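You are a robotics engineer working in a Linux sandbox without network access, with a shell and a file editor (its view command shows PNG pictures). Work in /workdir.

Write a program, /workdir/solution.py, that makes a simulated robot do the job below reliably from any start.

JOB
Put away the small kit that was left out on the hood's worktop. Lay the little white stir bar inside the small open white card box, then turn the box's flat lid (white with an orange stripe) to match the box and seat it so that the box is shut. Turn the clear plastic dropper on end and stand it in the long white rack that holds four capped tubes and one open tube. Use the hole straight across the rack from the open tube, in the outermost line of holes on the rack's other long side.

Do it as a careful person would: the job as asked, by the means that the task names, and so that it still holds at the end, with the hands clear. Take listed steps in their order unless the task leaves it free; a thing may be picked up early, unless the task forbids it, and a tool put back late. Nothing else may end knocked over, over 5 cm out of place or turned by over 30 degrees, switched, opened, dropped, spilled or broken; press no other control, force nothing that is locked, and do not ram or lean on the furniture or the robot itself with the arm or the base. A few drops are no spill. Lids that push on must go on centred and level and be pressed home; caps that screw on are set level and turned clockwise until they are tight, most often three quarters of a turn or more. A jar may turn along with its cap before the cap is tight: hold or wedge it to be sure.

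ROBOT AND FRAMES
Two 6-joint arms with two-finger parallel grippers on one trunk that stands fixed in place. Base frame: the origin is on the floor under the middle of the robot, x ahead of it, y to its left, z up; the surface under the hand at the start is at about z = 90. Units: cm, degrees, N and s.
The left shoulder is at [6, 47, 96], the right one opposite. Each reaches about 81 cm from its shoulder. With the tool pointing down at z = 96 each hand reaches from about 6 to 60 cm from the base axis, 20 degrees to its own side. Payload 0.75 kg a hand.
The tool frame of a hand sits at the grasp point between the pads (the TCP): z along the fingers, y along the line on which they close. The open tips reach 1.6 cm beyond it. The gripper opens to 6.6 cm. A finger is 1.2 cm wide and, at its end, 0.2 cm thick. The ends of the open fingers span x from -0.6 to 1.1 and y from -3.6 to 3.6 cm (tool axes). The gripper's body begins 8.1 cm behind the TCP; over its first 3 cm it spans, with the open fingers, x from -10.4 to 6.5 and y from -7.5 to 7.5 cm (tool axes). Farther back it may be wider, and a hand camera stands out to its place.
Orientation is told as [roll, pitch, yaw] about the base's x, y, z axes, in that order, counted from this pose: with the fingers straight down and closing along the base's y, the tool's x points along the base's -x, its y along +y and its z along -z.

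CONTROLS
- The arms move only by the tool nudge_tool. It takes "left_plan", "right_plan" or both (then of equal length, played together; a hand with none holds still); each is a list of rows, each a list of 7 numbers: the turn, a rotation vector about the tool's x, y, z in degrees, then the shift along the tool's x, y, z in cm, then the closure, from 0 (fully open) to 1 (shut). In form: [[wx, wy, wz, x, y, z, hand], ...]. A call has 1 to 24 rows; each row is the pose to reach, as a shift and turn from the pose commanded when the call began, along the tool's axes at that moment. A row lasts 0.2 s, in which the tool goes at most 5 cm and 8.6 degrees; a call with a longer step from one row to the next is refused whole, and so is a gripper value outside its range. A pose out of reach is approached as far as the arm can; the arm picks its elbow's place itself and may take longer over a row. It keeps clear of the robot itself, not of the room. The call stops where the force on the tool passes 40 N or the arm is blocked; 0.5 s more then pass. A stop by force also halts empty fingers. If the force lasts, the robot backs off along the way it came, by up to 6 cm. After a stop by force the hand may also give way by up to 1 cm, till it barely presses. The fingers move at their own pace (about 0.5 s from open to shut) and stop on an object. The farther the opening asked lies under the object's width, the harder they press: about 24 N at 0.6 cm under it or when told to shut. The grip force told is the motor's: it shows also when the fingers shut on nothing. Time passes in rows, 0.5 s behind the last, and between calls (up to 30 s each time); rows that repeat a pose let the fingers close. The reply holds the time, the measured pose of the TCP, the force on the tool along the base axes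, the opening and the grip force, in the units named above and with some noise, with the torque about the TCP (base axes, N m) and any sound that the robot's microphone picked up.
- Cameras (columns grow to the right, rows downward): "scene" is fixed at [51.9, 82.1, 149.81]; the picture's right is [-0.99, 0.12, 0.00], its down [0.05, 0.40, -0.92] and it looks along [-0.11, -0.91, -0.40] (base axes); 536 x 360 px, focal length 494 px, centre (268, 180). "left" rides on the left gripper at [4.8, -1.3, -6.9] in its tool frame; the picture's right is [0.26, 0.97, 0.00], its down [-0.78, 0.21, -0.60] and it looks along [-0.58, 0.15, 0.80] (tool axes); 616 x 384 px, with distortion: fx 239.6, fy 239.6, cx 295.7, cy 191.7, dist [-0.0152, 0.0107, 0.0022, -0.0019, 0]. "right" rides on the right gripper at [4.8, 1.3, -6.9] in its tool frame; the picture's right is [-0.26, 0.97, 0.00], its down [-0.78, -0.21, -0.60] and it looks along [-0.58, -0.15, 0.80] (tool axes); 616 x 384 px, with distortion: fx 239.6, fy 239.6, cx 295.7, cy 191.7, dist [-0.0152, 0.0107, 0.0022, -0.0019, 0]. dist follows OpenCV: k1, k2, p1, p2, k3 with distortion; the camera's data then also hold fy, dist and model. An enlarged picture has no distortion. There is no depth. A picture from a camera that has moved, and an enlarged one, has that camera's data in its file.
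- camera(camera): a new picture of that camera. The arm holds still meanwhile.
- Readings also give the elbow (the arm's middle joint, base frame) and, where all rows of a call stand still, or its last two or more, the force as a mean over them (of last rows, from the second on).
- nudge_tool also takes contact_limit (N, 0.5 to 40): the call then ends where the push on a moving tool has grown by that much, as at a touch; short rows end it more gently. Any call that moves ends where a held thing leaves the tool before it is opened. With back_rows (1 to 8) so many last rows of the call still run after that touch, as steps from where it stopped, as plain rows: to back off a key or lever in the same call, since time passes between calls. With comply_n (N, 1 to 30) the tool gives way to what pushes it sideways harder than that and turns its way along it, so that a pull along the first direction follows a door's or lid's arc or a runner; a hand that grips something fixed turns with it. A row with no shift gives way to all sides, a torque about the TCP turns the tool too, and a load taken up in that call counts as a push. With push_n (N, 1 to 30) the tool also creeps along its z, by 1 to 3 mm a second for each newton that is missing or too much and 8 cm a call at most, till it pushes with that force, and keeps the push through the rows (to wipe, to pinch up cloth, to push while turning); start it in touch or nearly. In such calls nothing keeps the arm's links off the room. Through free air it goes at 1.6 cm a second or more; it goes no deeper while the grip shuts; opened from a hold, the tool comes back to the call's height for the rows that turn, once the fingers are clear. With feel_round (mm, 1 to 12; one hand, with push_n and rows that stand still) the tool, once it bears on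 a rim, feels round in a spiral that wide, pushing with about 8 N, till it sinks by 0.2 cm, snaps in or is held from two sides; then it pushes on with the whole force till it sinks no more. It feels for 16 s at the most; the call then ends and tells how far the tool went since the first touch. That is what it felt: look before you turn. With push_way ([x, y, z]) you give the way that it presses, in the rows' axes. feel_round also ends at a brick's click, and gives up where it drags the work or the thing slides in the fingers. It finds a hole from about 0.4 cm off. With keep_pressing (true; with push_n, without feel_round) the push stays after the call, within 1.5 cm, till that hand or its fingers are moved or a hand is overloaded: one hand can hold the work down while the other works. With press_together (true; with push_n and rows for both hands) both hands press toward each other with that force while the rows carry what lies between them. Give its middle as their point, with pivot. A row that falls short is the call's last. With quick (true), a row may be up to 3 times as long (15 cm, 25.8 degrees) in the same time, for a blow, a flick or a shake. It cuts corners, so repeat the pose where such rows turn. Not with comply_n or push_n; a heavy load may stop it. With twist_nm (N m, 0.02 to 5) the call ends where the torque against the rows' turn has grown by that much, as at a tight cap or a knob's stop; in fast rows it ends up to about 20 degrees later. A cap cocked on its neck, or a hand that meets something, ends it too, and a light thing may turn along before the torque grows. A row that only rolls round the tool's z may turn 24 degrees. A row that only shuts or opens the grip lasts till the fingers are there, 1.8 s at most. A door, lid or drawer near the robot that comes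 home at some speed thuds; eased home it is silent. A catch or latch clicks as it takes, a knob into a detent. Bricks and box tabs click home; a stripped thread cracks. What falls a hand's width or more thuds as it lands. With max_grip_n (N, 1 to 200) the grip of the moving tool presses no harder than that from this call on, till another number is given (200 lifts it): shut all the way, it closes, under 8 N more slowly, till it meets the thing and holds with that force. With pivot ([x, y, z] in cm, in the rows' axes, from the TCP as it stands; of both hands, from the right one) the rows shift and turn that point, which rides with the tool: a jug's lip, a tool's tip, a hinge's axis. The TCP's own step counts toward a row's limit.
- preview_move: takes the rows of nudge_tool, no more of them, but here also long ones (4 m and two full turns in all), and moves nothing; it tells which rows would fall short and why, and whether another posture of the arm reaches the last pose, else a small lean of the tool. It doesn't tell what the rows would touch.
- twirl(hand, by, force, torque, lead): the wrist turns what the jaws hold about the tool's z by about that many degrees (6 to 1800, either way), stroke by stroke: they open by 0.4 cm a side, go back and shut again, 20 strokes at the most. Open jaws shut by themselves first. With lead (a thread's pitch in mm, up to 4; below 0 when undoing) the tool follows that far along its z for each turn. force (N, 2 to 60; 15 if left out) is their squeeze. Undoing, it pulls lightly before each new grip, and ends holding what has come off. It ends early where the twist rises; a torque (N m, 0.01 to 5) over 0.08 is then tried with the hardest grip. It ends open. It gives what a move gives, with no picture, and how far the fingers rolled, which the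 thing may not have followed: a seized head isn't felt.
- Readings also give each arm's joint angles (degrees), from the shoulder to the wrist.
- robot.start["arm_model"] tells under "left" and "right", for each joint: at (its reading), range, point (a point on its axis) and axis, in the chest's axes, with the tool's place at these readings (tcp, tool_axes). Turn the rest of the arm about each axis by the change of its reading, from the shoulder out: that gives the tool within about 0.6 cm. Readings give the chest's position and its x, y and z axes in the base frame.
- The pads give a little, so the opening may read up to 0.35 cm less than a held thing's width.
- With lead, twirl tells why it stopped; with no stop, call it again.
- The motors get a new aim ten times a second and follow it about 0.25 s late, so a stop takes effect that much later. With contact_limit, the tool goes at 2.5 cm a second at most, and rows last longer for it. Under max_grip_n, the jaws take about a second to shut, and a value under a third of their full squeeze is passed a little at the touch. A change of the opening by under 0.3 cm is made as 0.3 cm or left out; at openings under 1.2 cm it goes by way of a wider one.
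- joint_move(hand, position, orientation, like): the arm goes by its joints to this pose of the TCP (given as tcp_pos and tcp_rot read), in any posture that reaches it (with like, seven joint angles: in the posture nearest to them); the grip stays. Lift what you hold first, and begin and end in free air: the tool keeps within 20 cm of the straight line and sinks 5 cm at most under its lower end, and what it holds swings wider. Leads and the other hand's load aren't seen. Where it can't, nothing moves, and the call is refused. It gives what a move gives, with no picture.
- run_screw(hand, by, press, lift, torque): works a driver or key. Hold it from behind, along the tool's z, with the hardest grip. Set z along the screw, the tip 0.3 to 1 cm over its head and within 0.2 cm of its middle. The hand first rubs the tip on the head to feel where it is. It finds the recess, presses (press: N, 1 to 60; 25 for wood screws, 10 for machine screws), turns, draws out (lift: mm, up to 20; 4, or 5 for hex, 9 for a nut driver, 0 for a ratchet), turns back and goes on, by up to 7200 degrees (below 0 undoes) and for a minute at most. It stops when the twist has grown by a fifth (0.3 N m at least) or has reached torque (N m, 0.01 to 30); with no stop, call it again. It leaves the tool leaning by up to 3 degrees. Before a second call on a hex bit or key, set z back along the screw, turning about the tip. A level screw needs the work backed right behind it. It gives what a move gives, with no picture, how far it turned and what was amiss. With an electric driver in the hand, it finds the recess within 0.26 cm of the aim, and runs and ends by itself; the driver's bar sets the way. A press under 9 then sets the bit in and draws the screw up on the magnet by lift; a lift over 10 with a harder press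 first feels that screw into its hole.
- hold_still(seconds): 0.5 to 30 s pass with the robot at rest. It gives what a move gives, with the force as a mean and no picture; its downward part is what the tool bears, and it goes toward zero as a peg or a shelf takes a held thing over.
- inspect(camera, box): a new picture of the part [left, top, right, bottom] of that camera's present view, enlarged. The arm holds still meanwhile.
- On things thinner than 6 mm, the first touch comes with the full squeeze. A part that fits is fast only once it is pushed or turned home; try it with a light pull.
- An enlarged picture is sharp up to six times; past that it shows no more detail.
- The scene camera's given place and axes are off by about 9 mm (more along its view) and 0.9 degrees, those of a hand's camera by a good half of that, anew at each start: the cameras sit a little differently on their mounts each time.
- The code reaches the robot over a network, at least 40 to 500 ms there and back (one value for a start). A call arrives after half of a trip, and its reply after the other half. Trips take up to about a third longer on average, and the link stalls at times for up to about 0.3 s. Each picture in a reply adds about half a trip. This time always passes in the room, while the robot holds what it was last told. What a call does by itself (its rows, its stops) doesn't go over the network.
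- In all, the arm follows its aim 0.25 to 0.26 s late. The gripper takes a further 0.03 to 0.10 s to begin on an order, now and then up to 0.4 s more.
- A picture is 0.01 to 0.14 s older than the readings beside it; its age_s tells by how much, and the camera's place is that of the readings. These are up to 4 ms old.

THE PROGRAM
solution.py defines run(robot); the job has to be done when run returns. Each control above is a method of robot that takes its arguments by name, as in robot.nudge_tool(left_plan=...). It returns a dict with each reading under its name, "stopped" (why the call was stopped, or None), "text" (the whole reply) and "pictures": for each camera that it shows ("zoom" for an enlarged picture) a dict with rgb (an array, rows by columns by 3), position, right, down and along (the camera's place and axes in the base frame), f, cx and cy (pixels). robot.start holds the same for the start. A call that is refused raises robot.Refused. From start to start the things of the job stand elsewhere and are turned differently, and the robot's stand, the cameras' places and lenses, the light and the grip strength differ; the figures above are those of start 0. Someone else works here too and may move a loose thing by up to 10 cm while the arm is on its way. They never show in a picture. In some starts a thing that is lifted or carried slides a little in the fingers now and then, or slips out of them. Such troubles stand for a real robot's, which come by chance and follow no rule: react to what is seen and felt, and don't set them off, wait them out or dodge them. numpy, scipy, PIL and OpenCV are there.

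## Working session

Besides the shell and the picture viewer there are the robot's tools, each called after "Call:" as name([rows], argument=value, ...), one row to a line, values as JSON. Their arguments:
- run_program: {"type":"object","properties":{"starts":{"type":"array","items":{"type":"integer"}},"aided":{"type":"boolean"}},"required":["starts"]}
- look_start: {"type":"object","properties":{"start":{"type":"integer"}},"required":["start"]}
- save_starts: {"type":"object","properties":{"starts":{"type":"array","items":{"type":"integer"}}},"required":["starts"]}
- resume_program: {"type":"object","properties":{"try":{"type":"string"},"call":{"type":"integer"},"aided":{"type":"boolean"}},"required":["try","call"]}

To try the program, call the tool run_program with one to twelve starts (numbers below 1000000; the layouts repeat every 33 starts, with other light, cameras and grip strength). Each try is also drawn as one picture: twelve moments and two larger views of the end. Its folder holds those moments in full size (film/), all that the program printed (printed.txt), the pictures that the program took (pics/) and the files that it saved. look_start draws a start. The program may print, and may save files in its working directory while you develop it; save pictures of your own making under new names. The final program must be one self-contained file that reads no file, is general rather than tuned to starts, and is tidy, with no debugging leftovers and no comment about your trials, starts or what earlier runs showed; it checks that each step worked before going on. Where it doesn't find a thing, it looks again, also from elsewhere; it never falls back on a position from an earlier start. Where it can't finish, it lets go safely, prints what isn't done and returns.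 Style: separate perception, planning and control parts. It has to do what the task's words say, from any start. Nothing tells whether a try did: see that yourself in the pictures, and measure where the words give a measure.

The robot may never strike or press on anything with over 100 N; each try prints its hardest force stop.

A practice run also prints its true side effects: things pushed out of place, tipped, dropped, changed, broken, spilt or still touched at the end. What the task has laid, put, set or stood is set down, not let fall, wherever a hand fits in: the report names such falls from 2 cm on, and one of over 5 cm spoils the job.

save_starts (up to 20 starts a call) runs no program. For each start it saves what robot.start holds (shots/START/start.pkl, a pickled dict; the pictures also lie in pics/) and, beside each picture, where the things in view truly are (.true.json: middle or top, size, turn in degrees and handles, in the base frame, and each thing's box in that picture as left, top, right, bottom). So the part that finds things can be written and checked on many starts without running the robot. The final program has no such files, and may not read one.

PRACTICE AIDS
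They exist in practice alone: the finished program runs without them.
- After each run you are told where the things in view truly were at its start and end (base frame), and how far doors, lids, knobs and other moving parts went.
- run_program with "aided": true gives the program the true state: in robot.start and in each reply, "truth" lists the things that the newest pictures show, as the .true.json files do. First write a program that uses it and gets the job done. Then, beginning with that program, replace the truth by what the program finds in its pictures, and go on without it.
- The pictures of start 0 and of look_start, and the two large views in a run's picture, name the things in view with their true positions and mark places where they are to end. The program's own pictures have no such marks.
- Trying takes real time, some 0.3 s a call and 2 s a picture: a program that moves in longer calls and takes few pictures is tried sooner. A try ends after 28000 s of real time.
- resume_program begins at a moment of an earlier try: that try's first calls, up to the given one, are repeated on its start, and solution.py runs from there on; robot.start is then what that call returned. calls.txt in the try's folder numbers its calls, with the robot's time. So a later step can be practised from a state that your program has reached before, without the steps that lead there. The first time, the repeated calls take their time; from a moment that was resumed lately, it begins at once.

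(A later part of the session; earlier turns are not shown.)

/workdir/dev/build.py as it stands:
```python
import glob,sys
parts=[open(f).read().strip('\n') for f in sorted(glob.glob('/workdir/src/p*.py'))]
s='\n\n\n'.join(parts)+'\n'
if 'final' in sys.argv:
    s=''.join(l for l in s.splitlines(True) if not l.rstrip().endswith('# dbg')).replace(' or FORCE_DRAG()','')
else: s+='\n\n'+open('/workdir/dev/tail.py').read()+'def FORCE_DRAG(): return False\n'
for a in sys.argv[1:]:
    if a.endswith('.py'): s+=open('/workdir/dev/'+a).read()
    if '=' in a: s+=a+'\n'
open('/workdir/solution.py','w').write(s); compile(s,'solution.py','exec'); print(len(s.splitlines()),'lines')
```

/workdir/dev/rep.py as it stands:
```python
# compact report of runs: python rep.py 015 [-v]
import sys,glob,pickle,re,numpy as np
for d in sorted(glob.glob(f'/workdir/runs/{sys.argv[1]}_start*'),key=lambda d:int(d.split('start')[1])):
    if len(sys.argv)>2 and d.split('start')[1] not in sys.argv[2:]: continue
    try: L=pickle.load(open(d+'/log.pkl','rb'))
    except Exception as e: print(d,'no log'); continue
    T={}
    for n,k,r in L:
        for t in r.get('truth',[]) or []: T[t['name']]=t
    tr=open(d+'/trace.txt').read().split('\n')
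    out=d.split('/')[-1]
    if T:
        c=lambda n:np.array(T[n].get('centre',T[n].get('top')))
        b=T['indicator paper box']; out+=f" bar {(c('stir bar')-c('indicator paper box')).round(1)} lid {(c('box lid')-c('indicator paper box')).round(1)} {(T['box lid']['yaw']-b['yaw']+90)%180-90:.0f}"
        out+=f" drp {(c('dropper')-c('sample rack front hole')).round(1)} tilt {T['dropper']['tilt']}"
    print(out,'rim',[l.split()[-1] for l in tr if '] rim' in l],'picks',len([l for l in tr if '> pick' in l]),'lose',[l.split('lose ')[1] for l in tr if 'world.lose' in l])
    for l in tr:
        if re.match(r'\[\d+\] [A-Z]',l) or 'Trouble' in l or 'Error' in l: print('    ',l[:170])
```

```bash
cd /workdir; python dev/build.py final; md5sum solution.py tmp/solution_050.py; wc -l solution.py; diff -rq src tmp/src_050; grep -nE "open\(|pickle|truth|np\.load|imwrite|imread|\.save\(|DEBUG|TODO" solution.py | head
```

```text
2479 lines
842631248ca15a2432d9a8f0371f2b91  solution.py
842631248ca15a2432d9a8f0371f2b91  tmp/solution_050.py
2479 solution.py
```

```bash
cd /workdir; python dev/rep.py 052 2>&1 | tail -40
```

```text
052_start107 bar [-0.4  0.4 -0.4] lid [0.  0.  1.6] 0 drp [-0.7  0.6  7.7] tilt 87 rim [] picks 5 lose []
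052_start108 bar [ 0.   0.1 -0.4] lid [0.  0.  1.6] 0 drp [-0.7  0.6  7.8] tilt 87 rim [] picks 5 lose ['lid']
     [111] Trying again: a move was cut short (stopped in row 10 (right hand): the held thing left the tool; the commanded pose is now the measured one).
     [192] Trying again: the hand was held up on its way down.
052_start109 bar [ 0.   0.  -0.4] lid [0.  0.  1.6] -2 drp [-0.8  0.7  7.7] tilt 90 rim [] picks 4 lose []
052_start110 bar [-0.1 -0.1 -0.4] lid [0.  0.  1.6] 0 drp [-0.7  0.7  7.7] tilt 90 rim [] picks 4 lose []
052_start111 bar [ 0.   0.  -0.4] lid [0.  0.  1.6] 1 drp [-0.4  0.5  7.8] tilt 85 rim [] picks 4 lose []
052_start112 bar [ 0.4 -0.1 -0.4] lid [0.  0.  1.6] 0 drp [-0.5  0.7  7.8] tilt 87 rim [] picks 4 lose []
052_start113 bar [ 0.5  0.2 -0.4] lid [0.  0.  1.6] 0 drp [-0.5  0.6  7.8] tilt 87 rim [] picks 7 lose ['lid', 'lid']
     [51] Trying again: no grip takes the stir bar to its place.
     [155] Trying again: a move was cut short (stopped in row 4 (right hand): the held thing left the tool; the commanded pose is now the measured one).
     [194] Trying again: a move was cut short (stopped in row 8 (right hand): the held thing left the tool; the commanded pose is now the measured one).
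052_start114 bar [-0.2  0.  -0.4] lid [0.  0.  1.6] 0 drp [-0.4  0.6  7.8] tilt 86 rim [] picks 4 lose []
052_start115 bar [-0.1 -0.3 -0.4] lid [0.  0.  1.6] 0 drp [-0.7  0.7  7.7] tilt 89 rim [] picks 3 lose []
052_start116 bar [ 0.  -0.1 -0.4] lid [0.  0.  1.6] 0 drp [-0.4  0.8  7.7] tilt 88 rim [] picks 4 lose []
052_start118 bar [-0.1  0.2 -0.5] lid [0.  0.  1.5] 0 drp [-0.4  0.6  7.8] tilt 86 rim [] picks 5 lose ['lid', 'lid']
     [113] Trying again: a move was cut short (stopped in row 14 (right hand): the held thing left the tool; the commanded pose is now the measured one).
     [115] Trying again: the lid has left the fingers.
     [141] Trying again: a move was cut short (stopped in row 7 (right hand): the held thing left the tool; the commanded pose is now the measured one).
```

```bash
cd /workdir; grep -nEi "\b(trial|start [0-9]|run 0|earlier run|debug|practice|aided)\b" solution.py | head; python -m pyflakes solution.py 2>&1 | head; sed -n 1,40p solution.py; grep -n "^# " solution.py | head -60
```

```text
1728:            trial = copy.copy(self.world)
1729:            trial.stays = {**self.world.stays, BOX: Stay(BOX, T)}
1731:                trial.stays.pop(BAR, None)
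1732:            return min(Planner(self.kinematics, trial).transfer(shape, place, near)[0], 40.0)
python3.13: No module named pyflakes
"""Put a small kit away: the stir bar into its box, the lid onto the box, the dropper into the rack.

Perception finds the things by their shapes and colours, and from the same sightings learns how far the
arm and its camera are from where they are read. Planning picks looks, grips and free ways among what is
known. Control moves the soft arm against its friction. The job ties these together, checks each step,
and tries again where something has slipped, moved or come out wrong.
"""

import copy
import re
from typing import NamedTuple

import cv2
import numpy as np
from scipy.sparse.csgraph import dijkstra
from scipy.spatial.transform import Rotation


class Trouble(Exception):
    """A step did not go as planned."""


class Missing(Trouble):
    """A thing was not found, though it was looked for all over."""


# ----------------------------------------------------------------------------------------------
# Geometry (cm and degrees; poses are 4 x 4 matrices, and most functions take stacks of them)
# ----------------------------------------------------------------------------------------------

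X, Y, UP = np.eye(3)
TABLE = 90.0
DOWN = np.diag([-1.0, 1.0, -1.0])       # the tool's axes with the fingers straight down
TIPS = np.array([0.3, 0.0, 1.6])        # the point between the fingertips, in the tool's frame
FULL_OPENING = 6.6


def unit(v):
    v = np.asarray(v, float)
    return v / np.maximum(np.linalg.norm(v, axis=-1, keepdims=True), 1e-9)
27:# ----------------------------------------------------------------------------------------------
28:# Geometry (cm and degrees; poses are 4 x 4 matrices, and most functions take stacks of them)
29:# ----------------------------------------------------------------------------------------------
180:# ----------------------------------------------------------------------------------------------
181:# Perception 1: pictures, and straight edges in them
182:# ----------------------------------------------------------------------------------------------
429:# ----------------------------------------------------------------------------------------------
430:# Perception 2: what the things look like, and how they are found and measured in one picture
431:# ----------------------------------------------------------------------------------------------
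977:# ----------------------------------------------------------------------------------------------
978:# Perception 3: one estimate of the arm's errors, the cameras' mounts and the things' places
979:# ----------------------------------------------------------------------------------------------
1267:# ----------------------------------------------------------------------------------------------
1268:# Planning: free space, ways through it, and the choice of looks, grips and places
1269:# ----------------------------------------------------------------------------------------------
1275:# Balls (x, y, z, radius) round the gripper's rail, its two cameras and the wrist.
1748:# ----------------------------------------------------------------------------------------------
1749:# Control: making a soft arm with friction go where it is meant to
1750:# ----------------------------------------------------------------------------------------------
1961:# ----------------------------------------------------------------------------------------------
1962:# The job: looking, picking, placing and checking
1963:# ----------------------------------------------------------------------------------------------
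```

Call:
run_program(starts=[119,120,121,122,123,124,125,126,127,128])

```text
start 119: the program ran to its end; ended at 458 s after 225 calls; force stops 0; side effects: none; picture: runs/053_start119/film.png
truly, at the start (base frame, cm): stir bar middle [46.7, -19.6, 90.5], turned -65.0 degrees; indicator paper box middle [40.6, -12.5, 91.3], turned 178.0 degrees; dropper middle [51.9, -16.2, 90.7], turned -76.0 degrees; sample rack front hole top [65.2, -16.5, 90.5], turned -92.0 degrees; heat knob middle [37.9, -31.5, 96.6], turned to 0.0 degrees (shut 0.0, open 270.0); large flask middle [49.8, -36.0, 110.1], turned -104.0 degrees; stir knob middle [37.9, -41.0, 96.6], turned to 90.0 degrees (shut 0.0, open 270.0); hotplate stirrer middle [46.3, -36.2, 115.0], turned -90.0 degrees; small beaker middle [65.0, 41.0, 93.6], turned -125.0 degrees; box lid middle [43.0, -5.0, 90.1], turned -90.0 degrees; teaspoon middle [63.5, 60.5, 90.7], turned -84.0 degrees; battery balance tare key middle [70.1, 49.1, 93.6], slid to -0.0 (shut 0.0, open 0.2); mixer switch middle [70.1, 27.6, 92.9], turned to -11.0 degrees (shut -11.0, open 11.0); rubber stopper middle [66.0, 17.0, 103.7], turned -60.0 degrees; tube cap middle [70.7, -24.3, 99.9], turned -115.0 degrees; tube cap middle [70.8, -22.4, 99.9], turned -70.0 degrees
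truly, at the end (base frame, cm): indicator paper box middle [40.7, -12.3, 91.3], turned 178.0 degrees; dropper middle [64.8, -15.5, 98.2], turned -111.0 degrees; sample rack front hole top [65.2, -16.2, 90.5], turned -92.0 degrees; stir knob middle [37.9, -41.0, 96.6], turned to 90.0 degrees (shut 0.0, open 270.0); heat knob middle [37.9, -31.5, 96.6], turned to 0.0 degrees (shut 0.0, open 270.0); large flask middle [49.8, -36.0, 110.1], turned -104.0 degrees; hotplate stirrer middle [46.3, -36.2, 115.0], turned -90.0 degrees; box lid middle [40.7, -12.3, 92.9], turned -2.0 degrees
truly, parts that move: heat knob turns from 0 (shut) to 270 (open) degrees: 0 at the start, 0 to 0 on the way, 0 at the end; stir knob turns from 0 (shut) to 270 (open) degrees: 90 at the start, 90 to 90 on the way, 90 at the end; battery balance tare key slides from 0 (shut) to 2 (open) mm: -0 at the start, -0 to -0 on the way, -0 at the end; mixer switch turns from -11 (shut) to 11 (open) degrees: -11 at the start, -11 to -11 on the way, -11 at the end; hotplate power switch turns from -11 (shut) to 11 (open) degrees: 11 at the start, 11 to 11 on the way, 11 at the end
Trying again: the dropper does not stand upright in its hole.

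start 120: the program ran to its end; ended at 383 s after 227 calls; force stops 0; side effects: none; picture: runs/053_start120/film.png
truly, at the start (base frame, cm): stir bar middle [41.4, -15.2, 90.5], turned -55.0 degrees; indicator paper box middle [56.0, -13.7, 91.3], turned -7.0 degrees; dropper middle [62.1, -12.4, 90.7], turned 90.0 degrees; sample rack front hole top [70.2, -11.5, 90.5], turned -92.0 degrees; heat knob middle [42.9, -26.5, 96.6], turned to 0.0 degrees (shut 0.0, open 270.0); large flask middle [54.8, -31.0, 110.1], turned -104.0 degrees; thermometer middle [54.8, -31.4, 116.6], turned -135.0 degrees; hotplate stirrer middle [51.3, -31.2, 115.0], turned -90.0 degrees; box lid middle [48.0, 0.0, 90.1], turned -90.0 degrees; small beaker middle [70.0, 46.0, 93.6], turned -125.0 degrees; teaspoon middle [68.5, 65.5, 90.7], turned -84.0 degrees; battery balance tare key middle [75.1, 54.1, 93.6], slid to -0.0 (shut 0.0, open 0.2); rubber stopper middle [71.0, 22.0, 103.7], turned -60.0 degrees; mixer switch middle [75.1, 32.6, 92.9], turned to -11.0 degrees (shut -11.0, open 11.0); small flask middle [71.0, 22.0, 96.8], turned -60.0 degrees
truly, at the end (base frame, cm): indicator paper box middle [55.9, -13.6, 91.3], turned -6.0 degrees; dropper middle [69.7, -10.7, 98.2], turned -128.0 degrees; sample rack front hole top [70.2, -11.4, 90.5], turned -92.0 degrees; stir knob middle [42.9, -36.0, 96.6], turned to 90.0 degrees (shut 0.0, open 270.0); heat knob middle [42.9, -26.5, 96.6], turned to 0.0 degrees (shut 0.0, open 270.0); hotplate power switch middle [49.9, -39.2, 92.9], turned to 11.0 degrees (shut -11.0, open 11.0); large flask middle [54.8, -31.0, 110.1], turned -104.0 degrees; thermometer middle [54.8, -31.4, 116.6], turned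 -135.0 degrees; hotplate stirrer middle [51.3, -31.2, 115.0], turned -90.0 degrees
truly, parts that move: heat knob turns from 0 (shut) to 270 (open) degrees: 0 at the start, 0 to 0 on the way, 0 at the end; battery balance tare key slides from 0 (shut) to 2 (open) mm: -0 at the start, -0 to -0 on the way, -0 at the end; mixer switch turns from -11 (shut) to 11 (open) degrees: -11 at the start, -11 to -11 on the way, -11 at the end; stir knob turns from 0 (shut) to 270 (open) degrees: 90 at the start, 90 to 90 on the way, 90 at the end; hotplate power switch turns from -11 (shut) to 11 (open) degrees: 11 at the start, 11 to 11 on the way, 11 at the end

start 121: the program ran to its end; ended at 547 s after 271 calls; force stops 0; side effects: none; picture: runs/053_start121/film.png
truly, at the start (base frame, cm): stir bar middle [40.6, 1.8, 90.5], turned -60.0 degrees; indicator paper box middle [40.4, -5.8, 91.3], turned 93.0 degrees; dropper middle [47.9, 5.2, 90.7], turned 63.0 degrees; sample rack front hole top [60.2, -1.5, 90.5], turned -92.0 degrees; heat knob middle [32.9, -16.5, 96.6], turned to 0.0 degrees (shut 0.0, open 270.0); large flask middle [44.8, -21.0, 110.1], turned -104.0 degrees; thermometer middle [44.8, -21.4, 116.6], turned -135.0 degrees; stir knob middle [32.9, -26.0, 96.6], turned to 90.0 degrees (shut 0.0, open 270.0); box lid middle [38.0, 10.0, 90.1], turned -90.0 degrees; rubber stopper middle [61.0, 32.0, 103.7], turned -60.0 degrees; hotplate stirrer middle [41.3, -21.2, 115.0], turned -90.0 degrees; small flask middle [61.0, 32.0, 96.8], turned -60.0 degrees; tube cap middle [65.9, -3.6, 99.9], turned -120.0 degrees; sample rack middle [63.1, -0.7, 92.6], turned -92.0 degrees; blank tube middle [65.9, -1.7, 94.5], turned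 -90.0 degrees; tube cap middle [65.8, -5.5, 99.9], turned -105.0 degrees
truly, at the end (base frame, cm): stir bar middle [37.5, -7.5, 90.9], turned 113.0 degrees; indicator paper box middle [37.4, -7.5, 91.3], turned 113.0 degrees; dropper middle [47.9, 5.2, 90.7], turned 63.0 degrees; sample rack front hole top [60.2, -1.5, 90.5], turned -92.0 degrees; stir knob middle [32.9, -26.0, 96.6], turned to 90.0 degrees (shut 0.0, open 270.0); heat knob middle [32.9, -16.5, 96.6], turned to 0.0 degrees (shut 0.0, open 270.0); funnel clamp middle [38.7, -62.1, 111.0], turned -131.0 degrees; funnel adaptor middle [41.2, -59.3, 107.9], turned -131.0 degrees; stand clamp jaw middle [42.7, -57.4, 110.9], turned to 0.3 degrees (shut 0.0, open 55.0); filter funnel middle [41.5, -58.7, 118.7], turned -104.0 degrees; large flask middle [44.8, -21.0, 110.1], turned -104.0 degrees; thermometer middle [44.8, -21.4, 116.6], turned -135.0 degrees; hotplate stirrer middle [41.3, -21.2, 115.0], turned -90.0 degrees; filter flask middle [41.9, -58.6, 99.6], turned -131.0 degrees; retort stand middle [42.9, -56.5, 121.0], turned -90.0 degrees; box lid middle [30.4, -5.9, 90.2], turned 112.0 degrees
truly, parts that move: heat knob turns from 0 (shut) to 270 (open) degrees: 0 at the start, 0 to 0 on the way, 0 at the end; stir knob turns from 0 (shut) to 270 (open) degrees: 90 at the start, 90 to 90 on the way, 90 at the end; stand clamp jaw turns from 0 (shut) to 55 (open) degrees: 0.3 at the start, 0.3 to 0.3 on the way, 0.3 at the end
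Trying again: a move was cut short (stopped in row 20 (right hand): the held thing left the tool; the commanded pose is now the measured one).
Trying again: no grip takes the lid to its place.
Trying again: no grip takes the lid to its place.
Trying again: no grip takes the lid to its place.
Trying again: no grip takes the lid to its place.
Trying again: no grip takes the lid to its place.
Trying again: no grip takes the lid to its place.
Trying again: no grip takes the lid to its place.
Trying again: no grip takes the lid to its place.
Trying again: no grip takes the lid to its place.
Trying again: no grip takes the lid to its place.
Trying again: no grip takes the lid to its place.
Trying again: no grip takes the lid to its place.
Giving up, as no grip takes the lid to its place. Not done: shutting the box with its lid, standing the dropper in the rack.

start 122: the program ran to its end; ended at 380 s after 217 calls; force stops 0; side effects: none; picture: runs/053_start122/film.png
truly, at the start (base frame, cm): stir bar middle [37.5, -17.5, 90.5], turned -7.0 degrees; indicator paper box middle [33.3, -7.3, 91.4], turned -7.0 degrees; dropper middle [46.9, -9.7, 90.7], turned 81.0 degrees; sample rack front hole top [60.2, -11.5, 90.5], turned -92.0 degrees; large flask middle [44.8, -31.0, 110.1], turned -104.0 degrees; heat knob middle [32.9, -26.5, 96.6], turned to 0.0 degrees (shut 0.0, open 270.0); thermometer middle [44.8, -31.4, 116.6], turned -135.0 degrees; stir knob middle [32.9, -36.0, 96.6], turned to 90.0 degrees (shut 0.0, open 270.0); hotplate stirrer middle [41.3, -31.2, 115.0], turned -90.0 degrees; small beaker middle [60.0, 46.0, 93.6], turned -125.0 degrees; battery balance tare key middle [65.1, 54.1, 93.6], slid to -0.0 (shut 0.0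, open 0.2); teaspoon middle [58.5, 65.5, 90.7], turned -84.0 degrees; box lid middle [38.0, 0.0, 90.1], turned -90.0 degrees; rubber stopper middle [61.0, 22.0, 103.7], turned -60.0 degrees; mixer switch middle [65.1, 32.6, 92.9], turned to -11.0 degrees (shut -11.0, open 11.0); tube cap middle [65.7, -19.3, 99.9], turned -115.0 degrees
truly, at the end (base frame, cm): indicator paper box middle [33.3, -7.0, 91.4], turned -7.0 degrees; dropper middle [59.6, -10.7, 98.3], turned -135.0 degrees; sample rack front hole top [60.2, -11.3, 90.5], turned -92.0 degrees; stir knob middle [32.9, -36.0, 96.6], turned to 90.0 degrees (shut 0.0, open 270.0); heat knob middle [32.9, -26.5, 96.6], turned to 0.0 degrees (shut 0.0, open 270.0); hotplate power switch middle [39.9, -39.2, 92.9], turned to 11.0 degrees (shut -11.0, open 11.0); large flask middle [44.8, -31.0, 110.1], turned -104.0 degrees; thermometer middle [44.8, -31.4, 116.6], turned -135.0 degrees; hotplate stirrer middle [41.3, -31.2, 115.0], turned -90.0 degrees; stand clamp jaw middle [42.7, -67.4, 110.9], turned to 0.3 degrees (shut 0.0, open 55.0); funnel adaptor middle [41.2, -69.3, 107.9], turned -131.0 degrees; filter funnel middle [41.5, -68.7, 118.7], turned -104.0 degrees; funnel clamp middle [38.7, -72.1, 111.0], turned -131.0 degrees; filter flask middle [41.9, -68.6, 99.6], turned -131.0 degrees; retort stand middle [42.9, -66.5, 121.0], turned -90.0 degrees; box lid middle [33.4, -7.0, 92.9], turned -7.0 degrees
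truly, parts that move: heat knob turns from 0 (shut) to 270 (open) degrees: 0 at the start, 0 to 0 on the way, 0 at the end; stir knob turns from 0 (shut) to 270 (open) degrees: 90 at the start, 90 to 90 on the way, 90 at the end; battery balance tare key slides from 0 (shut) to 2 (open) mm: -0 at the start, -0 to -0 on the way, -0 at the end; mixer switch turns from -11 (shut) to 11 (open) degrees: -11 at the start, -11 to -11 on the way, -11 at the end; stand clamp jaw turns from 0 (shut) to 55 (open) degrees: 0.3 at the start, 0.3 to 0.3 on the way, 0.3 at the end; hotplate power switch turns from -11 (shut) to 11 (open) degrees: 11 at the start, 11 to 11 on the way, 11 at the end

start 123: the program ran to its end; ended at 488 s after 231 calls; force stops 0; side effects: none; picture: runs/053_start123/film.png
truly, at the start (base frame, cm): stir bar middle [49.3, -20.4, 90.5], turned 111.0 degrees; indicator paper box middle [48.2, -8.0, 91.3], turned -79.0 degrees; dropper middle [54.2, -17.2, 90.7], turned 78.0 degrees; sample rack front hole top [65.2, -16.5, 90.5], turned -92.0 degrees; heat knob middle [37.9, -31.5, 96.6], turned to 0.0 degrees (shut 0.0, open 270.0); large flask middle [49.8, -36.0, 110.1], turned -104.0 degrees; stir knob middle [37.9, -41.0, 96.6], turned to 90.0 degrees (shut 0.0, open 270.0); hotplate stirrer middle [46.3, -36.2, 115.0], turned -90.0 degrees; small beaker middle [65.0, 41.0, 93.6], turned -125.0 degrees; box lid middle [43.0, -5.0, 90.1], turned -90.0 degrees; teaspoon middle [63.5, 60.5, 90.7], turned -84.0 degrees; battery balance tare key middle [70.1, 49.1, 93.6], slid to -0.0 (shut 0.0, open 0.2); rubber stopper middle [66.0, 17.0, 103.7], turned -60.0 degrees; medium beaker middle [68.0, 73.0, 94.8],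 turned -62.0 degrees; small flask middle [66.0, 17.0, 96.8], turned -60.0 degrees
truly, at the end (base frame, cm): indicator paper box middle [52.2, -0.4, 91.3], turned -79.0 degrees; dropper middle [64.8, -15.8, 98.3], turned -106.0 degrees; sample rack front hole top [65.2, -16.4, 90.5], turned -92.0 degrees; stir knob middle [37.9, -41.0, 96.6], turned to 90.0 degrees (shut 0.0, open 270.0); heat knob middle [37.9, -31.5, 96.6], turned to 0.0 degrees (shut 0.0, open 270.0); large flask middle [49.8, -36.0, 110.1], turned -104.0 degrees; hotplate stirrer middle [46.3, -36.2, 115.0], turned -90.0 degrees; funnel adaptor middle [46.2, -74.3, 107.9], turned -131.0 degrees
truly, parts that move: heat knob turns from 0 (shut) to 270 (open) degrees: 0 at the start, 0 to 0 on the way, 0 at the end; stir knob turns from 0 (shut) to 270 (open) degrees: 90 at the start, 90 to 90 on the way, 90 at the end; battery balance tare key slides from 0 (shut) to 2 (open) mm: -0 at the start, -0 to -0 on the way, -0 at the end

start 124: the program ran to its end; ended at 428 s after 241 calls; force stops 0; side effects: none; picture: runs/053_start124/film.png
truly, at the start (base frame, cm): stir bar middle [33.8, -10.2, 90.5], turned 108.0 degrees; indicator paper box middle [43.0, -5.5, 91.3], turned 87.0 degrees; dropper middle [44.8, -18.8, 90.7], turned 166.0 degrees; sample rack front hole top [60.2, -16.5, 90.5], turned -92.0 degrees; heat knob middle [32.9, -31.5, 96.6], turned to 0.0 degrees (shut 0.0, open 270.0); large flask middle [44.8, -36.0, 110.1], turned -104.0 degrees; stir knob middle [32.9, -41.0, 96.6], turned to 90.0 degrees (shut 0.0, open 270.0); hotplate stirrer middle [41.3, -36.2, 115.0], turned -90.0 degrees; box lid middle [38.0, -5.0, 90.1],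 turned -90.0 degrees; small beaker middle [60.0, 41.0, 93.6], turned -125.0 degrees; teaspoon middle [58.5, 60.5, 90.7], turned -84.0 degrees; battery balance tare key middle [65.1, 49.1, 93.6], slid to -0.0 (shut 0.0, open 0.2); mixer cup middle [72.0, 30.0, 100.0], slid to -0.0 (shut 0.0, open 0.4); tube cap middle [65.8, -20.5, 99.9], turned -105.0 degrees; tube cap middle [65.9, -18.6, 99.9], turned -120.0 degrees; tube cap middle [65.8, -22.4, 99.9], turned -70.0 degrees
truly, at the end (base frame, cm): indicator paper box middle [45.0, -8.5, 91.3], turned 87.0 degrees; dropper middle [59.5, -15.7, 98.2], turned -90.0 degrees; sample rack front hole top [60.2, -16.3, 90.5], turned -92.0 degrees; stir knob middle [32.9, -41.0, 96.6], turned to 90.0 degrees (shut 0.0, open 270.0); heat knob middle [32.9, -31.5, 96.6], turned to 0.0 degrees (shut 0.0, open 270.0); large flask middle [44.8, -36.0, 110.1], turned -104.0 degrees; hotplate power switch middle [39.9, -44.2, 92.9], turned to 11.0 degrees (shut -11.0, open 11.0); hotplate stirrer middle [41.3, -36.2, 115.0], turned -90.0 degrees; funnel adaptor middle [41.2, -74.3, 107.9], turned -131.0 degrees; filter funnel middle [41.5, -73.7, 118.7], turned -104.0 degrees; funnel clamp middle [38.7, -77.1, 111.0], turned -131.0 degrees; filter flask middle [41.9, -73.6, 99.6], turned -131.0 degrees; retort stand middle [42.9, -71.5, 121.0], turned -90.0 degrees
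truly, parts that move: heat knob turns from 0 (shut) to 270 (open) degrees: 0 at the start, 0 to 0 on the way, 0 at the end; stir knob turns from 0 (shut) to 270 (open) degrees: 90 at the start, 90 to 90 on the way, 90 at the end; battery balance tare key slides from 0 (shut) to 2 (open) mm: -0 at the start, -0 to -0 on the way, -0 at the end; mixer cup slides from 0 (shut) to 4 (open) mm: -0 at the start, -0 to -0 on the way, -0 at the end; hotplate power switch turns from -11 (shut) to 11 (open) degrees: 11 at the start, 11 to 11 on the way, 11 at the end

start 125: the program ran to its end; ended at 411 s after 211 calls; force stops 0; side effects: none; picture: runs/053_start125/film.png
truly, at the start (base frame, cm): stir bar middle [40.7, -15.9, 90.5], turned -27.0 degrees; indicator paper box middle [49.3, -23.7, 91.3], turned -166.0 degrees; dropper middle [51.8, -4.5, 90.7], turned 105.0 degrees; sample rack front hole top [65.2, -16.5, 90.5], turned -92.0 degrees; heat knob middle [37.9, -31.5, 96.6], turned to 0.0 degrees (shut 0.0, open 270.0); large flask middle [49.8, -36.0, 110.1], turned -104.0 degrees; stir knob middle [37.9, -41.0, 96.6], turned to 90.0 degrees (shut 0.0, open 270.0); hotplate stirrer middle [46.3, -36.2, 115.0], turned -90.0 degrees; small beaker middle [65.0, 41.0, 93.6], turned -125.0 degrees; teaspoon middle [63.5, 60.5, 90.7], turned -84.0 degrees; battery balance tare key middle [70.1, 49.0, 93.6], slid to -0.0 (shut 0.0, open 0.2); box lid middle [43.0, -5.0, 90.1], turned -90.0 degrees; tube cap middle [70.7, -24.3, 99.9], turned -115.0 degrees; tube cap middle [70.8, -22.4, 99.9], turned -70.0 degrees; tube cap middle [70.8, -20.5, 99.9], turned -105.0 degrees; mixer switch middle [70.1, 27.6, 92.9], turned to -11.0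 degrees (shut -11.0, open 11.0)
truly, at the end (base frame, cm): indicator paper box middle [50.4, -22.1, 91.3], turned -145.0 degrees; dropper middle [64.8, -15.8, 98.2], turned -118.0 degrees; sample rack front hole top [65.2, -16.5, 90.5], turned -92.0 degrees; stir knob middle [37.9, -41.0, 96.6], turned to 90.0 degrees (shut 0.0, open 270.0); heat knob middle [37.9, -31.5, 96.6], turned to 0.0 degrees (shut 0.0, open 270.0); large flask middle [49.8, -36.0, 110.1], turned -104.0 degrees; hotplate stirrer middle [46.3, -36.2, 115.0], turned -90.0 degrees; box lid middle [50.4, -22.1, 92.9], turned 35.0 degrees
truly, parts that move: heat knob turns from 0 (shut) to 270 (open) degrees: 0 at the start, 0 to 0 on the way, 0 at the end; stir knob turns from 0 (shut) to 270 (open) degrees: 90 at the start, 90 to 90 on the way, 90 at the end; battery balance tare key slides from 0 (shut) to 2 (open) mm: -0 at the start, -0 to -0 on the way, -0 at the end; mixer switch turns from -11 (shut) to 11 (open) degrees: -11 at the start, -11 to -11 on the way, -11 at the end

start 126: the program ran to its end; ended at 396 s after 235 calls; force stops 0; side effects: none; picture: runs/053_start126/film.png
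truly, at the start (base frame, cm): stir bar middle [43.8, -12.0, 90.5], turned 153.0 degrees; indicator paper box middle [40.7, -3.6, 91.3], turned -143.0 degrees; dropper middle [53.2, -7.9, 90.7], turned 76.0 degrees; sample rack front hole top [65.2, -6.5, 90.5], turned -92.0 degrees; heat knob middle [37.9, -21.5, 96.6], turned to 0.0 degrees (shut 0.0, open 270.0); box lid middle [43.0, 5.0, 90.1], turned -90.0 degrees; stir knob middle [37.9, -31.0, 96.6], turned to 90.0 degrees (shut 0.0, open 270.0); thermometer middle [49.8, -26.4, 116.6], turned -135.0 degrees; large flask middle [49.8, -26.0, 110.1], turned -104.0 degrees; hotplate stirrer middle [46.3, -26.2, 115.0], turned -90.0 degrees; hotplate power switch middle [44.9, -34.3, 92.9], turned to 11.0 degrees (shut -11.0, open 11.0); rubber stopper middle [66.0, 27.0, 103.7], turned -60.0 degrees
truly, at the end (base frame, cm): indicator paper box middle [41.1, -3.3, 91.3], turned -143.0 degrees; dropper middle [64.6, -5.7, 98.3], turned -118.0 degrees; sample rack front hole top [65.2, -6.4, 90.5], turned -92.0 degrees; stir knob middle [37.9, -31.0, 96.6], turned to 90.0 degrees (shut 0.0, open 270.0); heat knob middle [37.9, -21.5, 96.6], turned to 0.0 degrees (shut 0.0, open 270.0); hotplate power switch middle [44.9, -34.3, 92.9], turned to 11.0 degrees (shut -11.0, open 11.0); large flask middle [49.8, -26.0, 110.1], turned -104.0 degrees; thermometer middle [49.8, -26.4, 116.6], turned -135.0 degrees; hotplate stirrer middle [46.3, -26.2, 115.0], turned -90.0 degrees; filter flask middle [46.9, -63.6, 99.6], turned -131.0 degrees; retort stand middle [47.9, -61.5, 121.0], turned -90.0 degrees
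truly, parts that move: heat knob turns from 0 (shut) to 270 (open) degrees: 0 at the start, 0 to 0 on the way, 0 at the end; stir knob turns from 0 (shut) to 270 (open) degrees: 90 at the start, 90 to 90 on the way, 90 at the end; hotplate power switch turns from -11 (shut) to 11 (open) degrees: 11 at the start, 11 to 11 on the way, 11 at the end

start 127: the program ran to its end; ended at 429 s after 203 calls; force stops 0; side effects: none; picture: runs/053_start127/film.png
truly, at the start (base frame, cm): stir bar middle [32.7, -19.3, 90.5], turned 5.0 degrees; indicator paper box middle [39.9, -20.1, 91.3], turned 75.0 degrees; dropper middle [50.1, -19.1, 90.7], turned -95.0 degrees; sample rack front hole top [60.2, -16.5, 90.5], turned -92.0 degrees; heat knob middle [32.9, -31.5, 96.6], turned to 0.0 degrees (shut 0.0, open 270.0); large flask middle [44.8, -36.0, 110.1], turned -104.0 degrees; stir knob middle [32.9, -41.0, 96.6], turned to 90.0 degrees (shut 0.0, open 270.0); hotplate stirrer middle [41.3, -36.2, 115.0], turned -90.0 degrees; small beaker middle [60.0, 41.0, 93.6], turned -125.0 degrees; teaspoon middle [58.5, 60.5, 90.7], turned -84.0 degrees; battery balance tare key middle [65.1, 49.1, 93.6], slid to -0.0 (shut 0.0, open 0.2); box lid middle [38.0, -5.0, 90.1], turned -90.0 degrees; rubber stopper middle [61.0, 17.0, 103.7], turned -60.0 degrees; mixer cup middle [72.0, 30.0, 100.0], slid to -0.0 (shut 0.0, open 0.4); medium beaker middle [63.0, 73.0, 94.8], turned -62.0 degrees; tube cap middle [65.7, -24.3, 99.9], turned -115.0 degrees
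truly, at the end (base frame, cm): indicator paper box middle [45.3, -21.4, 91.3], turned 76.0 degrees; dropper middle [59.4, -15.6, 98.2], turned -73.0 degrees; sample rack front hole top [60.2, -16.2, 90.5], turned -92.0 degrees; stir knob middle [32.9, -41.0, 96.6], turned to 90.0 degrees (shut 0.0, open 270.0); heat knob middle [32.9, -31.5, 96.6], turned to 0.0 degrees (shut 0.0, open 270.0); large flask middle [44.8, -36.0, 110.1], turned -104.0 degrees; hotplate power switch middle [39.9, -44.2, 92.9], turned to 11.0 degrees (shut -11.0, open 11.0); hotplate stirrer middle [41.3, -36.2, 115.0], turned -90.0 degrees; box lid middle [45.3, -21.4, 92.9], turned 75.0 degrees; filter flask middle [41.9, -73.6, 99.6], turned -131.0 degrees; retort stand middle [42.9, -71.5, 121.0], turned -90.0 degrees
truly, parts that move: heat knob turns from 0 (shut) to 270 (open) degrees: 0 at the start, 0 to 0 on the way, 0 at the end; stir knob turns from 0 (shut) to 270 (open) degrees: 90 at the start, 90 to 90 on the way, 90 at the end; battery balance tare key slides from 0 (shut) to 2 (open) mm: -0 at the start, -0 to -0 on the way, -0 at the end; mixer cup slides from 0 (shut) to 4 (open) mm: -0 at the start, -0 to -0 on the way, -0 at the end; hotplate power switch turns from -11 (shut) to 11 (open) degrees: 11 at the start, 11 to 11 on the way, 11 at the end

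start 128: the program ran to its end; ended at 379 s after 230 calls; force stops 0; side effects: none; picture: runs/053_start128/film.png
truly, at the start (base frame, cm): stir bar middle [38.5, -6.1, 90.5], turned -174.0 degrees; indicator paper box middle [48.7, -5.4, 91.3], turned 56.0 degrees; dropper middle [55.7, -3.2, 90.7], turned 87.0 degrees; sample rack front hole top [65.2, -6.5, 90.5], turned -92.0 degrees; heat knob middle [37.9, -21.5, 96.6], turned to 0.0 degrees (shut 0.0, open 270.0); stir knob middle [37.9, -31.0, 96.6], turned to 90.0 degrees (shut 0.0, open 270.0); large flask middle [49.8, -26.0, 110.1], turned -104.0 degrees; thermometer middle [49.8, -26.4, 116.6], turned -135.0 degrees; hotplate stirrer middle [46.3, -26.2, 115.0], turned -90.0 degrees; box lid middle [43.0, 5.0, 90.1], turned -90.0 degrees; tube cap middle [70.7, -14.3, 99.9], turned -115.0 degrees; tube cap middle [70.8, -12.4, 99.9], turned -70.0 degrees; tube cap middle [70.8, -10.5, 99.9], turned -105.0 degrees; tube cap middle [70.9, -8.6, 99.9], turned -120.0 degrees; rubber stopper middle [66.0, 27.0, 103.7], turned -60.0 degrees; sample tube middle [70.7, -14.3, 95.3], turned -115.0 degrees
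truly, at the end (base frame, cm): stir bar middle [48.9, -5.4, 90.9], turned -124.0 degrees; indicator paper box middle [48.9, -5.3, 91.3], turned 56.0 degrees; dropper middle [64.6, -5.7, 98.2], turned -103.0 degrees; sample rack front hole top [65.2, -6.5, 90.5], turned -91.0 degrees; stir knob middle [37.9, -31.0, 96.6], turned to 90.0 degrees (shut 0.0, open 270.0); heat knob middle [37.9, -21.5, 96.6], turned to 0.0 degrees (shut 0.0, open 270.0); hotplate power switch middle [44.9, -34.2, 92.9], turned to 11.0 degrees (shut -11.0, open 11.0); large flask middle [49.8, -26.0, 110.1], turned -104.0 degrees; thermometer middle [49.8, -26.4, 116.6], turned -135.0 degrees; stand clamp jaw middle [47.7, -62.4, 110.9], turned to 0.3 degrees (shut 0.0, open 55.0); hotplate stirrer middle [46.3, -26.2, 115.0], turned -90.0 degrees; filter flask middle [46.9, -63.6, 99.6], turned -131.0 degrees; retort stand middle [47.9, -61.5, 121.0], turned -90.0 degrees
truly, parts that move: heat knob turns from 0 (shut) to 270 (open) degrees: 0 at the start, 0 to 0 on the way, 0 at the end; stir knob turns from 0 (shut) to 270 (open) degrees: 90 at the start, 90 to 90 on the way, 90 at the end; hotplate power switch turns from -11 (shut) to 11 (open) degrees: 11 at the start, 11 to 11 on the way, 11 at the end; stand clamp jaw turns from 0 (shut) to 55 (open) degrees: 0.3 at the start, 0.3 to 0.3 on the way, 0.3 at the end
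```

```bash
cd /workdir; python dev/sheet.py 053; cat dev/sheet.py; ls runs/053_start121 runs/053_start121/film; ls runs/053_start121/pics | tail -30; wc -l src/*
```

```text
# contact sheet of end states: python dev/sheet.py RUN [starts...]
import sys,glob,json,re,numpy as np,cv2
from PIL import Image
rows=[]
ds=sorted(glob.glob(f'/workdir/runs/{sys.argv[1]}_start*'),key=lambda d:int(d.split('start')[1]))
for d in ds:
    n=d.split('start')[1]
    if len(sys.argv)>2 and n not in sys.argv[2:]: continue
    P=sorted(glob.glob(d+'/pics/*.png')); rd=lambda f:np.array(Image.open(f).convert('RGB'))
    hand=[f for f in P if 'zoom' not in f and 'scene' not in f]
    fs=lambda im:cv2.resize(im,(320,200),interpolation=cv2.INTER_AREA)
    end=rd(sorted(glob.glob(d+'/film/*'))[-1])
    row=[fs(end),fs(rd(hand[-2])),fs(rd(hand[-1]))]
    cv2.putText(row[0],n,(4,22),0,0.8,(255,255,0),2)
    rows.append(np.hstack(row))
while len(rows)%2: rows.append(0*rows[0])
Image.fromarray(np.vstack([np.hstack(rows[i:i+2]) for i in range(0,len(rows),2)])).save('/tmp/sheet.png')
runs/053_start121:
calls.txt
film
film.png
pics
printed.txt
solution.py

runs/053_start121/film:
00_0s.png
01_23s.png
02_63s.png
03_79s.png
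04_136s.png
05_160s.png
06_203s.png
07_237s.png
08_334s.png
09_391s.png
10_491s.png
11_547s.png
275_zoom.json
275_zoom.png
278_right.json
278_right.png
279_zoom.json
279_zoom.png
283_right.json
283_right.png
284_zoom.json
284_zoom.png
286_right.json
286_right.png
287_zoom.json
287_zoom.png
293_right.json
293_right.png
294_zoom.json
294_zoom.png
296_right.json
296_right.png
297_zoom.json
297_zoom.png
301_right.json
301_right.png
302_zoom.json
302_zoom.png
304_right.json
304_right.png
305_zoom.json
305_zoom.png
    24 src/p0_head.py
   151 src/p1_geometry.py
   247 src/p2_picture.py
   549 src/p3_shapes.py
   289 src/p4_world.py
   479 src/p5_planning.py
   211 src/p6_control.py
   529 src/p7_job.py
  2479 total
```

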